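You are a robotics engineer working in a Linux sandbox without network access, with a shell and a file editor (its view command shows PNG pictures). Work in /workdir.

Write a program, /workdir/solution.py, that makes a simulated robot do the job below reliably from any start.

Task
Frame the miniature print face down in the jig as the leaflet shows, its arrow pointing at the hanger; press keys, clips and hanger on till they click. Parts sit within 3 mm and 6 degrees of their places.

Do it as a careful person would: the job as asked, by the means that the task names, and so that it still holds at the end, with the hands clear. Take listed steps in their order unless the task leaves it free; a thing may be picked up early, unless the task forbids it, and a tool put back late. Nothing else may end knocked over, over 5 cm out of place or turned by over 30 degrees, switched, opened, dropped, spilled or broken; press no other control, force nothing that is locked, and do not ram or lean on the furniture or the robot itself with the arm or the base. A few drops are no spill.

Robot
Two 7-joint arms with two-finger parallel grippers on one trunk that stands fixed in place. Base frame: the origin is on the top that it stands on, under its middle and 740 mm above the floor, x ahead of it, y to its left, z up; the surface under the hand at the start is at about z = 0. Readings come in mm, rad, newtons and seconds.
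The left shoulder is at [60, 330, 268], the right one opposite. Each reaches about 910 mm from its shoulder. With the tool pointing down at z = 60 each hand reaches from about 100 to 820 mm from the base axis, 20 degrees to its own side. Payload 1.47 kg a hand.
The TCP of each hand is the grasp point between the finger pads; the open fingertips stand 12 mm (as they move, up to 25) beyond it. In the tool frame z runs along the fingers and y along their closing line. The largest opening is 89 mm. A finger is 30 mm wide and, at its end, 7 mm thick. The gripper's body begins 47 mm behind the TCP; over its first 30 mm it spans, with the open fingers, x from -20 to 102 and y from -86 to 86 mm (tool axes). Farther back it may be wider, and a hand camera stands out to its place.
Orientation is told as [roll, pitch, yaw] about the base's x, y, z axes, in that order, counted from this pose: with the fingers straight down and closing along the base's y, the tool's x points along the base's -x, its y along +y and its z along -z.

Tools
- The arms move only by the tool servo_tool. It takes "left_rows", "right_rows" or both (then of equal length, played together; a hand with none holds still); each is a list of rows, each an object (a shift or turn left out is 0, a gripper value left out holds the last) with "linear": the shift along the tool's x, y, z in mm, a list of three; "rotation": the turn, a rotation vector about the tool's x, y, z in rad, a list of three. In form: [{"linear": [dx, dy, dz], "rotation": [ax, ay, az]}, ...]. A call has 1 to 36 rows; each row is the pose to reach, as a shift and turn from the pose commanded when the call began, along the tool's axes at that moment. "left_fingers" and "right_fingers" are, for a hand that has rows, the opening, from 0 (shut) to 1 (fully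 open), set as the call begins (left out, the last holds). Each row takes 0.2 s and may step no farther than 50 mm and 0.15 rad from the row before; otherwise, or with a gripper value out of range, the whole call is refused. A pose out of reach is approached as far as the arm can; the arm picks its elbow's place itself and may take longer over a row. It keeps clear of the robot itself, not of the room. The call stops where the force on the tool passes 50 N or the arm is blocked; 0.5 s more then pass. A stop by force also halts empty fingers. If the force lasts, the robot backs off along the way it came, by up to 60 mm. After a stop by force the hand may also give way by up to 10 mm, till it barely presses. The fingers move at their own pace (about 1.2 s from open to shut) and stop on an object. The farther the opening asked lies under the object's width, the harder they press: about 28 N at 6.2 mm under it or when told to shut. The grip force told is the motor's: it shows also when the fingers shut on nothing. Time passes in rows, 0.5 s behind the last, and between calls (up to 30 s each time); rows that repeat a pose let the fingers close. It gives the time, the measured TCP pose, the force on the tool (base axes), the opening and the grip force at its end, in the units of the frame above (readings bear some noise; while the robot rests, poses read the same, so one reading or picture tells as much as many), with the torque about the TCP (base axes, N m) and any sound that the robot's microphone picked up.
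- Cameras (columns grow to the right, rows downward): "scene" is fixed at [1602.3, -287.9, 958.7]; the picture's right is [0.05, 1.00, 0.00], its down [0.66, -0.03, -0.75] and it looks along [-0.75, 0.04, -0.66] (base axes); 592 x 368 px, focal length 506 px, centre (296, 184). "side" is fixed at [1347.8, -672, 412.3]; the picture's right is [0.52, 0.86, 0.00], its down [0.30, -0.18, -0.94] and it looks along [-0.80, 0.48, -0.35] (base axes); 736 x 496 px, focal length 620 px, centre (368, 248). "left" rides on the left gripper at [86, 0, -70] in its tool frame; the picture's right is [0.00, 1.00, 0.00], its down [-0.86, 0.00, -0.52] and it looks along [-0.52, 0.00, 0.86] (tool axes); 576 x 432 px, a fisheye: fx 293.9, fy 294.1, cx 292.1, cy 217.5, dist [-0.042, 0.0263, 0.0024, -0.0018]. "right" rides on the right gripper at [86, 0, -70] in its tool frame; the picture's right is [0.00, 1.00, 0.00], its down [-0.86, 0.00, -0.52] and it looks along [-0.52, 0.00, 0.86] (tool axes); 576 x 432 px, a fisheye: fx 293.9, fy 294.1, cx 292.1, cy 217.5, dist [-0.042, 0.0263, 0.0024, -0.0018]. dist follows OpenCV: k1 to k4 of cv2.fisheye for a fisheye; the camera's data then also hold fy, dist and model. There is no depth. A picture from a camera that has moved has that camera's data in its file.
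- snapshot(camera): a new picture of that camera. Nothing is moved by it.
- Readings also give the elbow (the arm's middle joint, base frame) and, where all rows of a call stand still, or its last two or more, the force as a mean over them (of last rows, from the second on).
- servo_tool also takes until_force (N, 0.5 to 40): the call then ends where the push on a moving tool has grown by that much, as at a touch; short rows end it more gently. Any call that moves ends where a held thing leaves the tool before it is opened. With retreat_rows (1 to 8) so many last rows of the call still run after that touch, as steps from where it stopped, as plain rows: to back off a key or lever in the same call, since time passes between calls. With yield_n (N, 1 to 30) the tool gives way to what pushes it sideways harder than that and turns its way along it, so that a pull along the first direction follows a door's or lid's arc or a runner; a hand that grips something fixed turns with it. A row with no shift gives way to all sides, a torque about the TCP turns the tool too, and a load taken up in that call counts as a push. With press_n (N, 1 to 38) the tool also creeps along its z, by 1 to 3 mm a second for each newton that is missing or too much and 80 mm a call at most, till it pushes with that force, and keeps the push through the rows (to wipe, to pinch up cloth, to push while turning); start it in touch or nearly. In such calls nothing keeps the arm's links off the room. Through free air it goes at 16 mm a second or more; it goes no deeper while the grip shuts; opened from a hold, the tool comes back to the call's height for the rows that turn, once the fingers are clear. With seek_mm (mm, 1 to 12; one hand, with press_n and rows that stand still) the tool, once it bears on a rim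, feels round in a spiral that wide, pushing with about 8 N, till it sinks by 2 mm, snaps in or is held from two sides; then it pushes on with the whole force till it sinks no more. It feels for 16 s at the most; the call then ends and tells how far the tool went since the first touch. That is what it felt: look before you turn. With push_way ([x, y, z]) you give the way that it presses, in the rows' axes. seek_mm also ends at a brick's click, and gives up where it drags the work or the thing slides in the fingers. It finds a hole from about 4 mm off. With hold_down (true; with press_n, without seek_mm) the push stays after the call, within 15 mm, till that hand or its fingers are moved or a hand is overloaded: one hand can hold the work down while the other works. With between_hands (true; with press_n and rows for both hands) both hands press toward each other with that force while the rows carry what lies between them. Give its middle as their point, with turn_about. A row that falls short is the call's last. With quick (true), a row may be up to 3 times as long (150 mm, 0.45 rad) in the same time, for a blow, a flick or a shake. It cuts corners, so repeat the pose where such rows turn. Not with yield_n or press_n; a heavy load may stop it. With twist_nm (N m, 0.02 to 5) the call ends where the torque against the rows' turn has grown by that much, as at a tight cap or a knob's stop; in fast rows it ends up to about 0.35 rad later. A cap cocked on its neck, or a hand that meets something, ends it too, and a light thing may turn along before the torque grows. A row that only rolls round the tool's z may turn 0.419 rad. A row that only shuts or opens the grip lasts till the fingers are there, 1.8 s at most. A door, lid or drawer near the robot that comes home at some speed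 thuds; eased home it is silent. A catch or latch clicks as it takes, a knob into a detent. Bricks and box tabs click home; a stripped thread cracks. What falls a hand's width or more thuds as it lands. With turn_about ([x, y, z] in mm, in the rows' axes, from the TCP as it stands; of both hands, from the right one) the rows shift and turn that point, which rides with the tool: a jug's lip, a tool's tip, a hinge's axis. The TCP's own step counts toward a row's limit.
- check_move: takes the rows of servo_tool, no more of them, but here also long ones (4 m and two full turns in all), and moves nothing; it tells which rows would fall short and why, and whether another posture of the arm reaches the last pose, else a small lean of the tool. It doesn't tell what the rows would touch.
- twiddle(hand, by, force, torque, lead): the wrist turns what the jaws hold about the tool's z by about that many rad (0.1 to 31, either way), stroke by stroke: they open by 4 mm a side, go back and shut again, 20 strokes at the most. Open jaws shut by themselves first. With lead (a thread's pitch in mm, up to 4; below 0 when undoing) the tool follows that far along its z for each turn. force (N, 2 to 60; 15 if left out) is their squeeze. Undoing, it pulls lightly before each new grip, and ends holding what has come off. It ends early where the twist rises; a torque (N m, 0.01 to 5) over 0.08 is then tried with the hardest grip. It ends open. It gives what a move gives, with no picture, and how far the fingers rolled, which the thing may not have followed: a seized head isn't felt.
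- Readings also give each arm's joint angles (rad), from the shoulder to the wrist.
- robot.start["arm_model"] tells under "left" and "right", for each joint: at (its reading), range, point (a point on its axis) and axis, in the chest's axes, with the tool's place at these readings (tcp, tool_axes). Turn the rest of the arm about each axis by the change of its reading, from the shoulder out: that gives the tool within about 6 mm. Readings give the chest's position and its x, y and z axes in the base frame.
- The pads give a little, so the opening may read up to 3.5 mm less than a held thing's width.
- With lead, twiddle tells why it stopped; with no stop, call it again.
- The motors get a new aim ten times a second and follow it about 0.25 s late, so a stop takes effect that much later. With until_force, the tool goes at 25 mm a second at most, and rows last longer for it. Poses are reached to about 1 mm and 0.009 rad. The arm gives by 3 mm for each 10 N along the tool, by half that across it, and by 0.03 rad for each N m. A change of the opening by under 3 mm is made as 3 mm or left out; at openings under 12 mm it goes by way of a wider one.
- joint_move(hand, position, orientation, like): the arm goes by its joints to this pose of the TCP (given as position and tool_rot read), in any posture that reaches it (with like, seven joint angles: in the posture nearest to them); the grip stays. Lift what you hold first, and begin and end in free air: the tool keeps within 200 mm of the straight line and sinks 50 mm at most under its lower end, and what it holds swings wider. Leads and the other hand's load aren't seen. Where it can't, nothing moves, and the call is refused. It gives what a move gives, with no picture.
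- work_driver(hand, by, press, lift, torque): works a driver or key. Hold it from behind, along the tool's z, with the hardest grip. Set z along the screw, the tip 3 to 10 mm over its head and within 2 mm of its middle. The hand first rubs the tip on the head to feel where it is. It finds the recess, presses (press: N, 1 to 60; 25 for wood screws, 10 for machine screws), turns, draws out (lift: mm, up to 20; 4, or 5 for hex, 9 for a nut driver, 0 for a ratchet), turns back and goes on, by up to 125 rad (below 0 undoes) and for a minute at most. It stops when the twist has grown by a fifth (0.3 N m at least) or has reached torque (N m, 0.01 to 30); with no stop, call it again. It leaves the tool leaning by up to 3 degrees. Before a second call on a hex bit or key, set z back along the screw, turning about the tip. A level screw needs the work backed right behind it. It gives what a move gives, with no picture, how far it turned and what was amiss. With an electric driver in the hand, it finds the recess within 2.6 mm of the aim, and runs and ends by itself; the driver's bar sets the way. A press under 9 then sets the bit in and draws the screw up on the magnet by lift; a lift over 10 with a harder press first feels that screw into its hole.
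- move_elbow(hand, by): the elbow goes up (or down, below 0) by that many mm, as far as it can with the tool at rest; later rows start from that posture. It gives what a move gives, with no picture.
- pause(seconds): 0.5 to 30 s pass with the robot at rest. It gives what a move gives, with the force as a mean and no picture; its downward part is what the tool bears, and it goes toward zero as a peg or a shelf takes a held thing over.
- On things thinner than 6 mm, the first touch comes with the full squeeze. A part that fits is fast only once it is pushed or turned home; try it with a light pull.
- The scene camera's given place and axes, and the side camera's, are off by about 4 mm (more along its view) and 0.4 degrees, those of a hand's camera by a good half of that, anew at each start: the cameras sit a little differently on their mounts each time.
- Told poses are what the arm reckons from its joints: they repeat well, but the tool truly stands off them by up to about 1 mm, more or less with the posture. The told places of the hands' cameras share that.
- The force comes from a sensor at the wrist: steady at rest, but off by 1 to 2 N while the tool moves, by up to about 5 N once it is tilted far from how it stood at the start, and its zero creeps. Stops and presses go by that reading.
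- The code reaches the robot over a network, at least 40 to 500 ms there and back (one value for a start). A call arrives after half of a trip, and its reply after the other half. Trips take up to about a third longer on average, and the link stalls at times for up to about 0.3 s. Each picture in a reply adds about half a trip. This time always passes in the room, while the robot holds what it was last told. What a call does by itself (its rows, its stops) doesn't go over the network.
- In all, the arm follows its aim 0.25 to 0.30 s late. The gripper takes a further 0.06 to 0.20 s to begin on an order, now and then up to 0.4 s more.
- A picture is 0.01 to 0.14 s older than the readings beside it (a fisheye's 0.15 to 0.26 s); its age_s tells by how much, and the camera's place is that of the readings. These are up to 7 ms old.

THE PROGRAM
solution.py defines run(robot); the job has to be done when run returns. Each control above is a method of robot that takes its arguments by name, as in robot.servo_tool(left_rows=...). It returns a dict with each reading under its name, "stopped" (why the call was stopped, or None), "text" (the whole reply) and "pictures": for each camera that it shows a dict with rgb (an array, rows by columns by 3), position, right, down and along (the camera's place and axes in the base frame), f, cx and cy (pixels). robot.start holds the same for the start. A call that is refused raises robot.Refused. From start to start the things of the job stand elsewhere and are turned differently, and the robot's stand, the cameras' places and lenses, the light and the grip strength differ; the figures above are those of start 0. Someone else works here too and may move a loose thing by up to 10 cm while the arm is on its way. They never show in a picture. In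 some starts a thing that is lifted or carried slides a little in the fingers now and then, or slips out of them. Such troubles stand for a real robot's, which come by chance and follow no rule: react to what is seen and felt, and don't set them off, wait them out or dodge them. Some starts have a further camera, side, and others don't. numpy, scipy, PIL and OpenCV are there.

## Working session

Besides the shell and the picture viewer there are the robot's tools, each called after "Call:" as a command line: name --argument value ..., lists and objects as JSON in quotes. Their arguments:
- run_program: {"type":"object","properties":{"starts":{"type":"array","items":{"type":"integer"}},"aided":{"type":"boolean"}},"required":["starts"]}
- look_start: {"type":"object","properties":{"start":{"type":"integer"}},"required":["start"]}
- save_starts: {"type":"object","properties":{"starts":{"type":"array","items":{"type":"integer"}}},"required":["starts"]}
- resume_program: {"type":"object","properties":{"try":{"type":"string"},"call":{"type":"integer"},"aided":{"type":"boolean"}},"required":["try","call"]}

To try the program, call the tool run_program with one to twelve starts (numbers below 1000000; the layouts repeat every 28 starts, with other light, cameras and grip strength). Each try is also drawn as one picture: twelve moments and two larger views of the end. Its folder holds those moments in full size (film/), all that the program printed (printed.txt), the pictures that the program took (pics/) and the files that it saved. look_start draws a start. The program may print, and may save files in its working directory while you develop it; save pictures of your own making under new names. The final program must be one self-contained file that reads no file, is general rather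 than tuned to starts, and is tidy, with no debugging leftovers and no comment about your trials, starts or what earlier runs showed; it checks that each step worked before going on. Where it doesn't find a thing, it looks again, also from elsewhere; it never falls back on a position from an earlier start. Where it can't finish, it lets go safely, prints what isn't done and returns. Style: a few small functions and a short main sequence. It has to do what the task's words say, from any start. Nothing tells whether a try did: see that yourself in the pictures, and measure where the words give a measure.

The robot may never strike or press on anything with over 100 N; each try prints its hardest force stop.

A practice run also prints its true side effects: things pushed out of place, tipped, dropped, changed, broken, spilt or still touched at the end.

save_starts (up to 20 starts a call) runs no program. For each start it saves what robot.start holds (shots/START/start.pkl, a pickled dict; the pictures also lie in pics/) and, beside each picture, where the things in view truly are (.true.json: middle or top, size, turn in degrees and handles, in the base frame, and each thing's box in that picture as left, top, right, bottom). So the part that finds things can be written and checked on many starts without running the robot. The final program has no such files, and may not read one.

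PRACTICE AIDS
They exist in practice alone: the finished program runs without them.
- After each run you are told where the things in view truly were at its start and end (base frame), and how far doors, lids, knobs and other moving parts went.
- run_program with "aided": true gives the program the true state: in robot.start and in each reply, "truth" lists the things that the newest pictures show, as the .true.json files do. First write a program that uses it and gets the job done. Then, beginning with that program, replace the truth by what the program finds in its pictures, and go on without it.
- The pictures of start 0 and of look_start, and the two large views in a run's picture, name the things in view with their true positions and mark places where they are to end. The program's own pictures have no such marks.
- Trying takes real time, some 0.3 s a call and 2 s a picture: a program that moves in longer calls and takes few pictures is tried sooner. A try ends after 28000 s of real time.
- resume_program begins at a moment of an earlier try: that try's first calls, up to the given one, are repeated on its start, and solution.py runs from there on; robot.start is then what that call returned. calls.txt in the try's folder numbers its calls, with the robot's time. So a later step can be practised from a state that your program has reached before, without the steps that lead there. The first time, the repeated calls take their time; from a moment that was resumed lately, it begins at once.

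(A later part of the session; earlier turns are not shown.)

```bash
cd /workdir/dev; cat p3_find.py p4_arm.py
```

```text
# ---------------------------------------------------------------- searching top views

def ground(origin, half, z, cell):
    """Grid of points at height z around origin, rows along its y."""
    x, y = np.meshgrid(*(np.arange(-int(size / cell), int(size / cell) + 1) * cell for size in half))
    return apply(origin, np.dstack([x, y, np.full(x.shape, z - origin[2, 3])]))


def top_view(views, images, points, levels=(0,)):
    """What the images show at all these levels over each point, near and steep views counting most."""
    total, weights = 0, 0
    for view, image in zip(views, images):
        rays = view.place[:3, 3] - points
        pixels = [view.project(points + (0, 0, level)) for level in levels]
        seen = np.min([read(view.free, each, cv2.INTER_NEAREST) for each in pixels], 0)
        weight = seen * (rays[..., 2] * view.lens["f"] / (rays ** 2).sum(-1)) ** 2
        total, weights = total + weight * np.min([read(image, each) for each in pixels], 0), weights + weight
    return (total / np.maximum(weights, 1e-9)).astype(np.float32)


def pattern(shape, yaw, cell, rim):
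    """Filter that rewards the shape's footprint and punishes a rim around it."""
    size = shape.radius + rim + cell
    inside = np.isfinite(shape.span(ground(pose(yaw=-yaw), (size, size), 0, cell))[1])
    around = (cv2.distanceTransform(np.uint8(~inside), cv2.DIST_L2, 3) * cell <= rim) & ~inside
    return np.float32(inside / inside.sum() - around / around.sum())


def matches(evidence, points, shape, rim, count):
    """The best matches of the shape's footprint in a top view, as (score, pose)."""
    across = points[0, 1] - points[0, 0]
    cell, base = np.linalg.norm(across), np.arctan2(across[1], across[0])
    best, turns = np.full(evidence.shape, -1, np.float32), np.zeros(evidence.shape)
    for yaw in np.arange(0, shape.period, min(0.26, 2.5 * cell / shape.radius)):
        score = cv2.filter2D(evidence, -1, pattern(shape, yaw, cell, rim), borderType=cv2.BORDER_CONSTANT)
        turns[score > best] = yaw
        best = np.maximum(best, score)
    found = []
    for _ in range(count):
        row, col = np.unravel_index(best.argmax(), best.shape)
        found.append((float(best[row, col]), pose(*points[row, col], yaw=base + turns[row, col])))
        cv2.circle(best, (int(col), int(row)), int(0.6 * shape.radius / cell), -1, -1)
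    return found


def ramp(value, low, high):
    return np.clip((value - low) / (high - low), 0, 1)


def find_jig(views):
    """The jig, from its four green corners, with x pointing away from the robot; or None."""
    logs = [np.log(cv2.GaussianBlur(view.rgb, (0, 0), 0.7) + 10) for view in views]
    green = [ramp(log[..., 1] - log[..., 0], 0.05, 0.25) for log in logs]
    points = ground(pose(500, -200), (400, 500), BOARD_Z + JIG.height, 3.0)
    score, place = matches(top_view(views, green, points), points, JIG_CORNERS, 15, 1)[0]
    if score < 0.25:
        return None
    return fit(views, JIG, pose(*place[:2, 3], BOARD_Z, wrap(yaw_of(place), np.pi)), (9, 9, 0, 0, 0, 0.06)).place


def leaflet_points(along, up):
    """Points of the leaflet in its own frame: origin in the middle of its foot, x toward the reader."""
    along, up = np.broadcast_arrays(along, up)
    return np.stack([-up * np.sin(LEAFLET_LEAN), along, up * np.cos(LEAFLET_LEAN)], -1)


def find_leaflet(views, jig):
    """The leaflet that leans behind the board, from its four edges."""
    share = np.linspace(0.03, 0.97, 20)
    half, height = LEAFLET_SIZE[0] / 2, LEAFLET_SIZE[1]
    points = np.vstack([leaflet_points(half * (2 * share - 1), up) for up in (0, height)]
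                       + [leaflet_points(along, height * share) for along in (-half, half)])
    ways = np.repeat([leaflet_points(1.0, 0.0), leaflet_points(0.0, 1.0)], 40, axis=0)
    middle = apply(jig, (-200, 0, -BOARD_Z))
    shifts = ground(pose(yaw=yaw_of(jig)), (80, 160), 0, 5.0).reshape(-1, 1, 3)
    places = [pose(*middle, yaw_of(jig) + turn) for turn in np.arange(-0.4, 0.4, 0.025)]
    table = np.zeros((len(places), len(shifts)))
    for view in views:
        blur = 4.5 * view.lens["f"] / np.linalg.norm(view.place[:3, 3] - middle)
        soft = cv2.GaussianBlur(view.rgb, (0, 0), blur) * blur / 8
        slopes = [cv2.Sobel(soft, -1, *order) * view.free[..., None] for order in ((1, 0), (0, 1))]
        for scores, place in zip(table, places):
            way = view.project(apply(place, points + ways)) - view.project(apply(place, points))
            way /= np.linalg.norm(way, axis=1, keepdims=True) + 1e-9
            pixels = view.project(apply(place, points) + shifts)
            by_col, by_row = (read(slope, pixels) for slope in slopes)
            across = np.linalg.norm(by_col * way[:, 1:] - by_row * way[:, :1], axis=2)
            along = np.linalg.norm(by_col * way[:, :1] + by_row * way[:, 1:], axis=2)
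            scores += np.clip(across - 2 * along, 0, 8).mean(1)
    turn, shift = np.unravel_index(table.argmax(), table.shape)
    return pose(*shifts[shift, 0]) @ places[turn]


# ---------------------------------------------------------------- arms

HAND_TO_TOOL = np.diag([1.0, -1.0, -1.0, 1.0])
ROW_TIME = 0.2
ROOMY = 25.0
SAFE_Z = 66.0
TWISTS = (0.0, -0.5, 0.5, -1.0, -1.5, -1.9)
FINGERTIPS = np.array(list(product((-15, 15), (-40, 40), (-25,))), float)
HAND_BALLS = np.array([(0, 55, 62, 34), (0, -55, 62, 34), (0, 0, 110, 55), (82, 0, 76, 30), (50, 0, 90, 36),
                       (0, 45, 20, 18), (0, -45, 20, 18)], float)


class Arm:
    """One arm: its model, its last readings and the pose that it was last told to take."""

    def __init__(self, robot, side):
        self.robot, self.side, self.leaflet = robot, side, None
        self.model = {name: np.array(value) for name, value in robot.start["arm_model"][side].items()}
        self.chest = frame(robot.start["chest position"], np.transpose(robot.start["chest axes"]))
        self.shoulder = apply(self.chest, self.model["point"][0])
        self.clicks = 0
        self._note(robot.start)
        self.goal, self.load, self.held = self.hand, FINGERTIPS, None
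        self.mount, self.offsets = CAMERA_IN_HAND, []

    def _note(self, reply):
        self.text, self.stopped = reply["text"], reply["stopped"]
        self.clicks += any(line.startswith("heard") and ("snap" in line or "click" in line) for line in self.text.splitlines())
        self.joints = np.array(reply[self.side + "_joint angles"])
        self.opening = reply[self.side + "_gripper_width"]
        self.squeeze = reply[self.side + "_finger_force"]
        self.force = np.array(reply[self.side + "_contact_force"])
        roll, pitch, yaw = reply[self.side + "_tool_rot"]
        self.hand = pose(*reply[self.side + "_position"], yaw, pitch, roll) @ pose(yaw=np.pi)

    def _chain(self, joints):
        """Points and axes of the joints, and the hand's pose."""
        link, points, axes = self.chest, [], []
        for point, axis, turn in zip(self.model["point"], self.model["axis"], joints - self.model["at"]):
            points.append(apply(link, point))
            axes.append(link[:3, :3] @ axis)
            rotation = cv2.Rodrigues(axis * turn)[0]
            link = link @ frame(point - rotation @ point, rotation)
        tool = frame(self.model["tcp"], self.model["tool_axes"].T)
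        return np.array(points), np.array(axes), link @ tool @ HAND_TO_TOOL

    def _solve(self, hand, joints):
        """Joint angles for a pose, with the upper arm's twist left as it is. None if out of reach."""
        for _ in range(40):
            points, axes, now = self._chain(joints)
            miss = np.r_[(hand - now)[:3, 3] / 300, cv2.Rodrigues(hand[:3, :3] @ now[:3, :3].T)[0].ravel()]
            if np.linalg.norm(miss) < 1e-3:
                middle = self.model["range"].mean(1)
                joints = middle + wrap(joints - middle)
                inside = (abs(joints - middle) < self.model["range"][:, 1] - middle - 0.06).all()
                return joints if inside and joints[3] > 0.62 else None
            slopes = np.c_[np.cross(axes, now[:3, 3] - points) / 300, axes].T * (np.arange(7) != 2)
            change = slopes.T @ np.linalg.solve(slopes @ slopes.T + 1e-3 * np.eye(6), miss)
            joints = joints + change / max(1, 2 * abs(change).max())
        return None

    def _balls(self, joints):
        """Balls (middle, radius) that enclose the arm and the hand."""
        (shoulder, _, bend, elbow, wrist, _, flange), (_, side, upper, hinge, fore, across, _), hand = self._chain(joints)
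        root = wrist + fore * ((elbow - wrist) @ fore)
        limbs = ((shoulder + 75 * side, shoulder + 65 * side + 85 * upper, 58), (shoulder + 65 * side + 40 * upper, shoulder + 130 * upper, 54),
                 (shoulder + 80 * upper, bend - 20 * upper, 52), (elbow + 15 * hinge, elbow - 70 * hinge, 55),
                 (elbow - 70 * hinge, root + 50 * fore, 55), (root + 50 * fore, wrist, 52),
                 (wrist + 55 * across, wrist - 55 * across, 48), (wrist, flange, 55))
        return np.vstack([np.c_[np.linspace(start, end, 8), np.full(8, radius)] for start, end, radius in limbs]
                         + [np.c_[apply(hand, HAND_BALLS[:, :3]), HAND_BALLS[:, 3]]])

    def clearance(self, joints):
        """Gap between the arm and the leaflet, the trunk's pole or the board."""
        balls = self._balls(joints)
        local = apply(inv(self.leaflet), balls[:, :3])
        nearest = leaflet_points(np.clip(local[:, 1], -LEAFLET_SIZE[0] / 2, LEAFLET_SIZE[0] / 2),
                                 np.clip(local @ leaflet_points(0.0, 1.0), 0, LEAFLET_SIZE[1]))
        gaps = np.min([np.linalg.norm(local - nearest, axis=1), np.hypot(*balls[:, :2].T) - 45], 0) - balls[:, 3]
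        return min(gaps.min(), (balls[:-2, 2] - balls[:-2, 3]).min() - BOARD_Z)

    def posture(self, hand, sink):
        """The elbow-up posture that keeps clearest of the room at a pose and so far under it, and that clearance."""
        sign = 1 if self.side == "right" else -1
        bearing = np.arctan2(*(hand[:2, 3] - self.shoulder[:2])[::-1])
        best, widest = None, -6.0
        for twist in TWISTS:
            seed = np.array([sign * bearing - twist, 0.3, twist, 1.9, 0, 1.0, sign * wrap(bearing - yaw_of(hand))])
            low = self._solve(raised(hand, -sink), seed)
            high = None if low is None else self._solve(hand, low)
            if high is not None and abs(high - low).max() < 0.6 + sink / 200:
                gap = min(self.clearance(low), self.clearance(high))
                if gap > widest + 1:
                    best, widest = high, gap
            if widest > ROOMY:
                break
        return best, widest

    def room(self, hand, rise=0.0):
        """The clearance at a pose and up to so far over it; very low where it is out of reach."""
        joints, gap = self.posture(raised(hand, rise), rise)
        return -1e3 if joints is None or joints[3] < 0.72 else min(gap, ROOMY)

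    def glide(self, target, speed=150.0, hold=0, opening=None, **options):
        """Straight move at about that many mm a second, then so many rows at rest."""
        while True:
            move = six_of(inv(self.goal @ HAND_TO_TOOL) @ target @ HAND_TO_TOOL)
            count = int(max(np.linalg.norm(move[:3]) / (speed * ROW_TIME), np.linalg.norm(move[3:]) / 0.13)) + 1
            shares = np.minimum(np.arange(1, min(count + hold, 36) + 1) / count, 1)
            rows = [{"linear": list(move[:3] * share), "rotation": list(move[3:] * share)} for share in shares]
            fingers = {} if opening is None else {self.side + "_fingers": float(np.clip(opening / FULL_OPEN, 0, 1))}
            self._note(self.robot.servo_tool(**{self.side + "_rows": rows}, **fingers, **options))
            if "press_n" in options or "measured one" in self.text:
                self.goal = self.hand
            elif self.stopped:
                way, gone = (target - self.goal)[:3, 3], (self.hand - self.goal)[:3, 3]
                self.goal = between(self.goal, target, gone @ way / max(way @ way, 1e-6))
            else:
                self.goal = between(self.goal, target, shares[-1])
            if self.stopped or shares[-1] == 1:
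                return not self.stopped

    def shift(self, x=0.0, y=0.0, z=0.0, **options):
        return self.glide(pose(x, y, z) @ self.goal, **options)

    def set_opening(self, opening):
        self.glide(self.goal, hold=2 + int(abs(opening - self.opening) / 14), opening=opening)

    def correct(self, target):
        """Goes to a nearby pose by a detour, as the motors ignore steps of under a millimetre."""
        self.glide(pose(3, 3, 5) @ target @ pose(yaw=0.02))
        self.glide(target, hold=2)

    def touch_down(self, depth):
        """Goes down till the tool touches something, by that much at the most."""
        self.shift(z=-depth, speed=15, until_force=3, hold=1)

    def press(self, *forces):
        """Pushes straight down with each force in turn, till something clicks, and eases off again."""
        clicks = self.clicks
        for force in forces:
            self.glide(self.goal, hold=6, press_n=force, yield_n=1)
            print('  press', force, self.hand[:3, 3], self.force)
            if self.clicks > clicks:
                break
        self.glide(self.goal, hold=5 + int(force / 12), press_n=1, yield_n=1)

    def _lowest(self, hand):
        return apply(hand, self.load)[:, 2].min()

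    def _swing(self, joints, end, splits=2):
        """Goes to a pose by the joints. Where that is refused it goes in halves, or at last in a straight line."""
        angles = Rotation.from_matrix((end @ pose(yaw=np.pi))[:3, :3]).as_euler("xyz")
        try:
            self._note(self.robot.joint_move(hand=self.side, position=list(end[:3, 3]), orientation=list(angles), like=list(joints)))
        except self.robot.Refused:
            print('  refused', splits, self.joints, joints)
            if not splits:
                return self.glide(end)
            middle = (self.joints + joints) / 2
            return self._swing(middle, self._chain(middle)[2], splits - 1) and self._swing(joints, end, splits - 1)
        self.goal = self.hand if self.stopped else end
        return not self.stopped

    def route(self, target, sink=0.0, floor=SAFE_Z):
        """The lowest clear way to a pose, as its raised start, its raised end and the joints there; or None."""
        for rise in (0, 20, 45, 80, 130, 200, 300):
            start, end = (raised(place, max(0, floor + rise - self._lowest(place))) for place in (self.goal, target))
            first, last = self._solve(start, self.joints), self.posture(end, sink + (end - target)[2, 3])[0]
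            if last is None:
                continue
            path = np.linspace(self.joints if first is None else first, last, 16)[1:]
            least = 0.8 * min(self.clearance(path[0]), self.clearance(last), ROOMY) - 1
            if all(self._lowest(self._chain(joints)[2]) > floor - 6 and self.clearance(joints) > least for joints in path):
                return start, end, last
        return None

    def travel(self, target, sink=0.0, floor=SAFE_Z):
        """Goes to a pose from which the hand can sink by that much, with fingers and load above the floor height on the way."""
        route = self.route(target, sink, floor)
        if route is None:
            raise Trouble("no clear way for the %s arm" % self.side)
        start, end, joints = route
        risen = start[2, 3] < self.goal[2, 3] + 1 or self.glide(start)
        if not (risen and self._swing(joints, end) and self.glide(target, hold=2)):
            raise Trouble("the %s arm was stopped on its way" % self.side)

    def look(self):
        """A picture. The camera's told place is steadier than the hand's, but stands off it by a fixed shift."""
        picture = self.robot.snapshot(camera=self.side)["pictures"][self.side]
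        self.offsets.append((camera_place(picture) @ inv(CAMERA_IN_HAND) - self.hand)[:3, 3])
        return View(picture, self.mount, self.opening, np.mean(self.offsets, 0))


def camera_pose(point, distance, yaw, lean):
    """Hand pose whose camera looks at the point from the side that yaw tells, leaning so far from the vertical."""
    hand = pose(yaw=yaw, pitch=lean - np.arcsin(-CAMERA_IN_HAND[0, 2]))
    camera = hand @ CAMERA_IN_HAND
    return pose(*(point - camera[:3, 3] - distance * camera[:3, 2])) @ hand
```

```bash
cd /workdir/dev; cat p5_survey.py p6_parts.py
```

```text
# ---------------------------------------------------------------- looking around

def views_of(arm, aims, distance, lean):
    """A picture for each aim, a point and a yaw: from that side or from the nearest one that the arm has room for, if any."""
    views = []
    for point, yaw in aims:
        options = [camera_pose(point, distance + farther, yaw + turn, lean + more)
                   for farther, more in ((0, 0), (0, -0.2), (60, 0.1)) for turn in (0, 0.4, -0.4, 0.9, -0.9, 1.6, -1.6)]
        hand = next((hand for gap in (15, 8, 2) for hand in options if arm.room(hand) >= gap and arm.route(hand)), None)
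        if hand is not None:
            arm.travel(hand)
            views.append(arm.look())
    return views


def adjusted(views, jig, mount):
    """The jig's pose and the camera's mount that suit all views: first as each view alone shows the jig, then edge by edge."""
    for reach, alone in ((9.0, True), (4.0, True), (3.0, False), (2.0, False), (1.5, False), (1.5, False)):
        rows = []
        for view in views:
            view.place = view.hand @ mount
            strength, slopes = edge_profiles(view, JIG, jig, (), reach)
            offsets, weights = nearest_edges(strength, reach)
            if alone:
                own = max(narrowed([view], JIG, [jig @ pose(*shift) for shift in disc(4)[::5]], (7, 7, 5, 0, 0, 0.02)), key=lambda found: found.support)
                offsets, weights = slopes @ six_of(inv(jig) @ own.place), np.full(len(slopes), own.support ** 4)
            link = inv(jig) @ view.place
            by_mount = np.array([six_of(link @ step(-move) @ inv(link)) / 1e-4 for move in np.eye(6) * 1e-4]).T
            rows.append(np.c_[slopes[:, [0, 1, 5]], slopes @ by_mount, offsets, weights])
        rows = np.vstack(rows)
        change = robust_solve(rows[:, :9], rows[:, 9], rows[:, 10], reach, np.array([9, 9, 0.1, 3, 3, 3, 0.01, 0.01, 0.01]))
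        jig, mount = jig @ pose(change[0], change[1], yaw=change[2]), mount @ step(change[3:])
    return jig, mount


def calibrate(arm, jig):
    """Finds the jig exactly, and how the camera sits on the hand, from pictures of the jig from all sides."""
    for turn in (0, 0.5, -0.4):
        middle = apply(jig, (0, 0, PLATE_H))
        views = views_of(arm, [(middle, yaw_of(jig) + turn + side) for side in np.arange(-2, 2) * np.pi / 2], 180, 0.45)
        if len(views) > 2:
            jig, arm.mount = adjusted(views, jig, arm.mount)
            if min(fit([view], JIG, jig, (0.3, 0.3, 0.3, 0, 0, 0)).support for view in views) > 0.65:
                return jig
    raise Trouble("the jig can't be made out exactly")


def measure_leaflet(arm):
    """The leaflet's pose made exact by close pictures of its end beside the shoulder, where the arm has least room."""
    half, height = LEAFLET_SIZE[0] / 2, LEAFLET_SIZE[1]
    sheet, middle = Shape([(box(height / 2, half), -2, 0)], spacing=5), pose(*leaflet_points(0.0, height / 2), pitch=np.pi / 2 - LEAFLET_LEAN)
    end = np.sign(apply(inv(arm.leaflet), arm.shoulder)[1])
    point = apply(arm.leaflet, leaflet_points(end * half, 0.7 * height))
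    views = views_of(arm, [(point, yaw_of(arm.leaflet) + end * turn) for turn in (0.1, 0.7)], 260, 0.5)
    found = fit(views, sheet, arm.leaflet @ middle, (6, 10, 10, 0.02, 0.02, 0.03))
    found = fit(views, sheet, found.place, (3, 3, 3, 0.01, 0.01, 0.01))
    print('leaflet', len(views), found.support, six_of(inv(arm.leaflet) @ found.place @ inv(middle)))
    return found.place @ inv(middle) if found.support > 0.55 and len(views) > 1 else arm.leaflet


def survey_views(arm, jig, turn):
    spots = [(-50, y) for y in (50, 190, 330)] + [(100, y) for y in (330, 190, 50, -100, -250)] + [(-50, -250), (-50, -100)]
    return views_of(arm, [(apply(jig, (x, y, 0)), yaw_of(jig) - np.pi / 2 + turn) for x, y in spots], 250, 0.15)


# ---------------------------------------------------------------- the parts

def near(value, middle, width):
    return ramp(abs(value - middle), 1.6 * width, 0.6 * width)


def rail_colour(bright, red, yellow, glare):
    return ramp(yellow, 0.22, 0.32) * ramp(yellow - 1.5 * red, 0.32, 0.22)


def key_colour(bright, red, yellow, glare):
    return ramp(bright, -0.3, -0.6) * ramp(red, -0.02, 0.06) * near(yellow, 0.0, 0.14)


def brass_colour(bright, red, yellow, glare):
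    return np.maximum(ramp(yellow - 1.5 * red, 0.17, 0.36) * ramp(yellow, 0.05, 0.2), glare)


def pane_colour(bright, red, yellow, glare):
    return near(red, -0.135, 0.06) * near(yellow, -0.07, 0.06) * near(bright, -0.1, 0.3)


def teal_colour(bright, red, yellow, glare):
    return ramp(red, -0.25, -0.4)


def print_colour(bright, red, yellow, glare):
    white = ramp(bright, 0.0, 0.15) * ramp(red + yellow, -0.15, -0.3)
    return np.max([teal_colour(bright, red, yellow, glare), white, ramp(red, 0.2, 0.35)], 0)


def backing_colour(bright, red, yellow, glare):
    return near(red, 0.14, 0.07) * near(yellow, 0.2, 0.08)


@dataclass(eq=False)
class Kind:
    """What a part looks like and how it may be held: by a grip to fit it, by a tow to draw it nearer.
    Each is a place along the part, the hand's yaw, the fingertips' height, the width between them and any tilt.
    side tells which hand takes it by a grip. A part that lies the wrong way up is a kind of its own in the same family."""
    name: str
    shape: Shape
    colour: object
    grips: list = ()
    tows: list = ()
    side: str = "right"
    family: object = None

    def __post_init__(self):
        self.family = self.family or self


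def both_ways(grips):
    return [(x, yaw + turn, *rest) for x, yaw, *rest in grips for turn in (0, np.pi)]


def all_round(tip, width):
    return [(0, yaw, tip, width) for yaw in np.arange(-8, 8) * np.pi / 8]


def rail_kind(name, half, shifts):
    return Kind(name, rail_shape(half), rail_colour, both_ways((x, 0, 9.5, 30) for x in shifts),
                both_ways((x, 0, 5, 30) for x in shifts + (half - 36, 36 - half)) + all_round(RAIL_H - 0.3, 4.4))


def sheet_kind(name, shape, colour, tip, tows=()):
    """Where a sheet lies flat on something, only the corners of tilted fingers get a hold on it."""
    grips = [(x * side, np.pi * (side < 0), tip, 55) for x in (-20, 0, -38, 20, 38) for side in (1, -1)]
    return Kind(name, shape, colour, grips + both_ways((x, 0, 0.7, 55, 0.25) for x in (0, -25, 25)), both_ways([(0, 0, tip, 55)]) + list(tows))


def toppled_kind(kind, pitch, yaw):
    """A small part that has fallen over. Its x points to where its top is, and so does the hand that rights it."""
    shape = kind.shape.toppled(pose(pitch=pitch) @ pose(yaw=yaw))
    length, width = shape.high - shape.low - 2
    sides = (1, -1) if pitch > 2 else (1,)
    return Kind("fallen " + kind.name, shape, kind.colour, [(side * (13.5 - length / 2), np.pi * (side < 0), 1.0, width) for side in sides],
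                both_ways([(0, 0, 1.0, width), (0, np.pi / 2, 1.0, length)]), family=kind)


SHEET = box(60, 27.5)
BACKING_H = 7.2
HANGER_PINS = [(34.0, 12.0), (34.0, -12.0)]
LONG_RAIL = rail_kind("long rail", 90.4, (0, 15, -15, 30, -30))
SHORT_RAIL = rail_kind("short rail", 57.8, (0, 9, -9))
KEY_OUTLINE = [(9.25, 5.75), (0, 2.9), (-9.25, 5.75), (-9.25, -5.75), (0, -2.9), (9.25, -5.75)]
KEY = Kind("key", Shape([(KEY_OUTLINE, 0, 14)], period=np.pi, spacing=1.2), key_colour,
           *(both_ways([(0, 0, tip, 11.5), (0, np.pi / 2, tip, 18.5)]) for tip in (7.5, 3)))
PANE = sheet_kind("pane", Shape([(SHEET, 0, 2)], period=np.pi), pane_colour, -3.0)
MAT = sheet_kind("mat", Shape([(SHEET, 0, 2)], [(box(47.2, 17.2), 0, 2)], np.pi), teal_colour, -3.0)
PRINT = sheet_kind("print", PANE.shape, print_colour, -3.0)
FACE_UP = Kind("face-up print", PRINT.shape, print_colour, [(20, 0, -3.5, 55), (-20, np.pi, -3.5, 55), (14, 0, 0.7, 55, 0.25),
                                                           (-14, np.pi, 0.7, 55, 0.25)], PRINT.tows, "left", PRINT)
BACKING = sheet_kind("backing", Shape([(SHEET, 0, BACKING_H)] + [(disc(2.2, *pin), BACKING_H, 12) for pin in HANGER_PINS], period=np.pi,
                                      skip=lambda points: (abs(points[:, 0]) < 50) & (abs(points[:, 1]) < 20)),
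                     backing_colour, 1.0, both_ways((x, 0, BACKING_H + 0.3, 28.4) for x in (34, -34)))
CLIP = Kind("clip", Shape([(np.vstack([disc(6)[5:16], disc(4, 21)[15:], disc(4, 21)[:6]]), 0, 2), (disc(6), 0, 10.3),
                           (disc(5), 10.3, 12)], spacing=1.2),
            brass_colour, all_round(4.5, 12), all_round(3, 12))
HANGER = Kind("hanger", Shape([(box(17.5, 5.7), 8, 9.4), (disc(5.8, 12), 0, 8), (disc(5.8, -12), 0, 8)], period=np.pi, spacing=1.2),
              brass_colour, both_ways([(0, 0, 3, 12)]), both_ways([(0, 0, 3, 12), (0, np.pi / 2, 3, 35.5)]))
BLOCK = Kind("block", Shape([(box(17.5, 6), 0, 8)], period=np.pi), backing_colour)
PLATE = Kind("jig", JIG, None)
REST = Kind("rest", Shape([(box(72, 42), 0, 8)], spacing=100), None)
RAILS, SHEETS = (LONG_RAIL, SHORT_RAIL), (PANE, MAT, PRINT, BACKING, FACE_UP)
FALLEN = {kind: [toppled_kind(kind, *np.radians(turn)) for turn in turns] for kind, turns in (
    (KEY, [(90, 90), (90, 0)]), (CLIP, [(90, 84.5), (90, -84.5), (180, 90)]), (HANGER, [(90, 90), (180, 90)]))}
KIT = {LONG_RAIL: 2, SHORT_RAIL: 2, BACKING: 1, MAT: 1, PRINT: 1, PANE: 1, HANGER: 1, CLIP: 4, KEY: 4, BLOCK: 8}

RAIL_SEATS = [(LONG_RAIL, pose(0, -43, PLATE_H)), (LONG_RAIL, pose(0, 43, PLATE_H, np.pi)),
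              (SHORT_RAIL, pose(75.5, 0, PLATE_H, np.pi / 2)), (SHORT_RAIL, pose(-75.5, 0, PLATE_H, -np.pi / 2))]
KEY_SEATS = [pose(75.5 * x, 43 * y, PLATE_H + RAIL_H - 14, -x * y * np.pi / 4) for x, y in ((1, 1), (-1, -1), (1, -1), (-1, 1))]
SHEET_SEATS = {kind: pose(z=PLATE_H + LIP_H + 2 * layer, yaw=np.pi) for layer, kind in enumerate(SHEETS[:4])}
CLIP_SEATS = [seat @ pose(z=RAIL_H, yaw=np.pi / 2) for _, seat in RAIL_SEATS]
HANGER_SEAT = SHEET_SEATS[BACKING] @ pose(HANGER_PINS[0][0], 0, BACKING_H, np.pi / 2)
FRAME = Shape([(box(90.5, 58), 0, RAIL_H)],
              [(outline, 0, RAIL_H) for outline in [box(60.5, 28)] + [apply(seat, np.c_[KEY_OUTLINE, np.zeros(6)])[:, :2] for seat in KEY_SEATS]],
              skip=lambda points: points[:, 2] < RAIL_H)


@dataclass(eq=False)
class Part:
    kind: Kind
    place: np.ndarray
    score: float = 0.0
    support: float = 0.0


def tints(view, jig):
    """Brightness, redness and yellowness of each pixel, measured against the board's own colour, and its glare."""
    logs = np.log(cv2.GaussianBlur(view.rgb, (0, 0), 0.7) + 8)
    points = ground(pose(BOARD_SHIFT), BOARD_HALF, 0, 5.0).reshape(-1, 3)
    points = apply(jig, points[(abs(points[:, 0]) > 115) | (abs(points[:, 1]) > 85)])
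    seen = read(logs, view.project(points[view.sees(points)]))
    red, green, blue = np.moveaxis(logs - (np.median(seen, 0) if len(seen) else 0), -1, 0)
    return np.float32([(red + green + blue) / 3, red - green, green - blue, ramp(view.rgb[..., :2].min(2), 238, 250)])


def best_views(views, point, count):
    seeing = [view for view in views if view.sees(point + np.array([(0, 0, 0), (12, 12, 0), (-12, -12, 0)])).all()]
    return sorted(seeing, key=lambda view: np.linalg.norm(view.place[:3, 3] - point))[:count]


def on_board(points, jig, margin=0.0):
    return (abs(apply(inv(jig @ pose(BOARD_SHIFT)), points)[..., :2]) < np.subtract(BOARD_HALF, margin)).all(-1)


def heights(points, jig, parts):
    """Height of the table, the board or the topmost part at each point."""
    top = BOARD_Z * on_board(points, jig)
    for part in parts:
        local = apply(inv(part.place), points)
        top = np.maximum(top, points[..., 2] - local[..., 2] + part.kind.shape.span(local)[1])
    return top


def colour_finds(kind, views, jig, parts):
    """Places on and around the board that look like the kind of part."""
    points = ground(jig @ pose(BOARD_SHIFT), np.add(BOARD_HALF, 50), BOARD_Z, 1.0 if kind.shape.radius < 30 else 2.0)
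    if kind in FALLEN:
        points[..., 2] = cv2.medianBlur(np.float32(heights(points, jig, parts)), 5)
    levels = (8,) if kind in SHEETS else (2, 16) if kind in RAILS else (2, 12) if kind is KEY else (0.55 * kind.shape.height,)
    evidence = top_view(views, [kind.colour(*tints(view, jig)) for view in views], points, levels)
    if kind is PRINT:
        evidence *= on_board(points, jig, 6)
    for score, place in matches(evidence, points, kind.shape, 5, KIT[kind] + 5):
        nearby = best_views(views, place[:3, 3], 4)
        if nearby and score > 0.15:
            best = settle(kind, nearby, place)
            yield Part(kind, best.place, score * best.support * (1 if best.support > 0.55 else 0.5), best.support)


def settle(kind, views, place):
    """Fits a part that was found by its colour, either way round and at whatever height and slant it lies."""
    turn = 7 / kind.shape.radius
    guesses = [(pose(z=5), (5, 5, 7, 0, 0, turn))] if kind in SHEETS else [(pose(), (5, 5, 1, 0, 0, turn))]
    if kind in RAILS + SHEETS:
        guesses += [(pose(z=7, roll=roll, pitch=pitch), (5, 5, 6, 0.12, 0.07, turn))
                    for roll, pitch in ((0, 0), (0.2, 0), (-0.2, 0), (0, 0.12), (0, -0.12))]
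    if kind in RAILS:
        guesses += [(guess @ pose(y=7, yaw=np.pi), spread) for guess, spread in guesses]
    fits = [fit(views, kind.shape, place @ guess, spread) for guess, spread in guesses]
    best = max(fits, key=lambda found: found.support - 0.03 * (tilt_of(found.place) > 1e-3))
    return Fit(levelled(best.place), best.support)


def levelled(place):
    """The pose made exact, if it is about flat on the board or on the blocks that the sheets start on."""
    for level in (BOARD_Z, BOARD_Z + BLOCK.shape.height):
        if tilt_of(place) < 0.025 and abs(place[2, 3] - level) < 1.6:
            return pose(*place[:2, 3], level, yaw_of(place))
    return place


def resting(kind, level, jig, parts):
    """The pose in which a large part, let down at this place, comes to rest on what lies under it."""
    points = footprint(Part(kind, pose()), 3.0)
    under = heights(apply(level, points), jig, parts)
    z, along, across = linprog((1, 0, 0), -np.c_[np.ones(len(points)), points[:, :2]], -under, bounds=(None, None)).x
    return raised(level, z) @ pose(pitch=-np.arctan(along), roll=np.arctan(across))


def resting_fits(kind, views, around, shifts, jig, parts):
    """Fits of a large part that start from where it would come to rest, at these shifts and turns from a place."""
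    nearby = best_views(views, pose(*around[:2, 3], 20)[:3, 3], 4)
    seeds = [resting(kind, pose(*around[:2, 3], yaw=yaw_of(around)) @ pose(x, y, yaw=turn), jig, parts) for x, y, turn in shifts if nearby]
    return narrowed(nearby, kind.shape, seeds, (7, 6, 4, 0.1, 0.06, 7 / kind.shape.radius),
                    lambda place: not any(mistaken(Part(kind, place), other) for other in parts))


def candidates(kind, views, jig, parts, last_places=()):
    """Finds for a kind of part, the likeliest first. If the clear ones aren't enough, edges are sought around its last places."""
    finds = sorted(colour_finds(kind, views, jig, parts), key=lambda part: -part.score)
    if kind in RAILS + SHEETS:
        yield from (part for part in finds if part.support > 0.8)
        finds = [part for part in finds if part.support <= 0.8]
        finds += [Part(kind, levelled(found.place), found.support - 0.45, found.support) for last in last_places
                  for found in resting_fits(kind, views, last, TRIALS[:140, :3] * (40, 35, 0.5), jig, parts)]
    yield from sorted(finds, key=lambda part: -part.score)


def colour_share(kind, place, views, jig):
    """How much of the part, if it is there, shows its own colour."""
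    points = footprint(Part(kind, pose()), 1.5)
    points[:, 2] = np.mean(kind.shape.span(points), 0)
    return np.mean([read(kind.colour(*tints(view, jig)), view.project(apply(place, points))).mean() for view in views])


def small_fit(kind, views, spots, leaning):
    """The best fit of a small part around any of the spots, as it lies level there or leans at any slant."""
    shape = kind.shape
    centred = pose(*-(shape.low + shape.high) / 2)
    if leaning:
        seeds = [pose(*spots[-1] + (0, 0, 4 + 4 * z), shape.period * yaw / 2, 0.55 * pitch, 0.55 * roll) @ raised(centred, -shape.height / 2)
                 for yaw, pitch, roll, z in TRIALS[1:41, :4]]
        return max(narrowed(views, shape, seeds, (6, 6, 6, 0.25, 0.25, 0.25)), key=lambda found: found.support)
    rough = max((fit(views, shape, pose(*spot, yaw) @ centred, (7, 7, 1, 0, 0, 0.25))
                 for spot, yaw in product(spots, np.arange(0, shape.period, 0.45))), key=lambda found: found.support)
    fine = fit(views, shape, rough.place, (2, 2, 3, 0.2, 0.2, 0.1))
    return fine if fine.support > rough.support + 0.08 else rough


def examine(arm, part, jig, parts):
    """Looks closely, from three sides, at what may be a small part. Returns it as it stands, lies or leans."""
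    middle = footprint(part).mean(0)
    views = views_of(arm, [(middle, yaw) for yaw in np.arange(3) * 2 * np.pi / 3], 165, 0.45)
    levels = np.unique(np.round(np.percentile(heights(middle + np.c_[disc(9), np.zeros(20)], jig, parts), (10, 90), method="nearest")))
    best = Part(part.kind, part.place)
    for leaning in (False, True):
        for kind in [part.kind] + FALLEN[part.kind] if views and best.score < 0.78 else ():
            found = small_fit(kind, views, [np.r_[middle[:2], level] for level in levels], leaning)
            score = (found.support - 0.06 * leaning) * ramp(colour_share(kind, found.place, views, jig), 0.1, 0.65)
            best = max(best, Part(kind, found.place, score, found.support), key=lambda part: part.score)
    print('  examine', len(views), middle, levels, best.kind.name, '%.2f/%.2f' % (best.score, best.support), best.place[:3, 3], 'tilt %.2f' % tilt_of(best.place))
    return best


def footprint(part, cell=2.0):
    shape = part.kind.shape
    points = ground(pose(), (shape.radius,) * 2, 0, cell).reshape(-1, 3)
    return apply(part.place, points[np.isfinite(shape.span(points)[1])])


def overlap(first, second):
    """Share of the first part's footprint that lies over or under the second."""
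    return np.isfinite(second.kind.shape.span(apply(inv(second.place), footprint(first)))[1]).mean()


def rests_on(upper, lower):
    points = footprint(upper)
    local = apply(inv(lower.place), points)
    top = lower.kind.shape.span(local)[1]
    return np.isfinite(top).any() and np.median((local[:, 2] - top)[np.isfinite(top)]) > -0.5 * lower.kind.shape.height - 1


def mistaken(part, other):
    """Whether a find is just another look at a part that is known already."""
    return overlap(part, other) > 0.3 and not (rests_on(part, other) and part.place[2, 3] > other.place[2, 3] + 5)


def merged(parts, origin):
    """One shape, in the origin's frame, of parts that stand upright."""
    prisms, edges = [], []
    for part in parts:
        link, shape = inv(origin) @ part.place, part.kind.shape
        prisms += [(apply(link, np.c_[outline, 0 * outline[:, 0]])[:, :2], low + link[2, 3], high + link[2, 3])
                   for outline, low, high in shape.prisms]
        edges.append(shape.moved_edges(link))
    shape = Shape(prisms, spacing=100)
    shape.edges = np.vstack(edges)
    return shape


def log_colours(view, place, points):
    return np.log(read(view.rgb, view.project(apply(place, points))) + 8)


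def shows_picture(view, place):
    """Whether the print lies with its picture up: the picture's ground is teal, the back is white."""
    colours = log_colours(view, place, ground(pose(), (45, 18), 2, 2.0))
    return np.mean(colours[..., 1] - colours[..., 0] > 0.3) > 0.12


def top_end(kind, view, place):
    """The pose of the print or the backing with x toward the arrow's head or the hanger's pins."""
    def mark(way):
        if kind is PRINT:
            colours = log_colours(view, way, np.vstack([ground(pose(25, y), (20, 2), 2, 1.0) for y in (9, -9)]))
            return np.mean(colours[..., 2] - colours[..., 0] > 0.3)
        patches = [log_colours(view, way, ground(pose(*pin), (5, 5), 8, 0.4)).reshape(-1, 3) for pin in HANGER_PINS]
        return np.mean([np.percentile(np.linalg.norm(patch - np.median(patch, 0), axis=1), 95) for patch in patches])

    ways = sorted(((mark(way), way) for way in (place, place @ pose(yaw=np.pi))), key=lambda pair: pair[0])
    print('  top end', kind.name, ways[0][0], ways[1][0])
    if ways[1][0] < 1.5 * ways[0][0] + 0.03:
        raise Trouble("the %s's top end can't be told" % kind.name)
    return ways[1][1]
```

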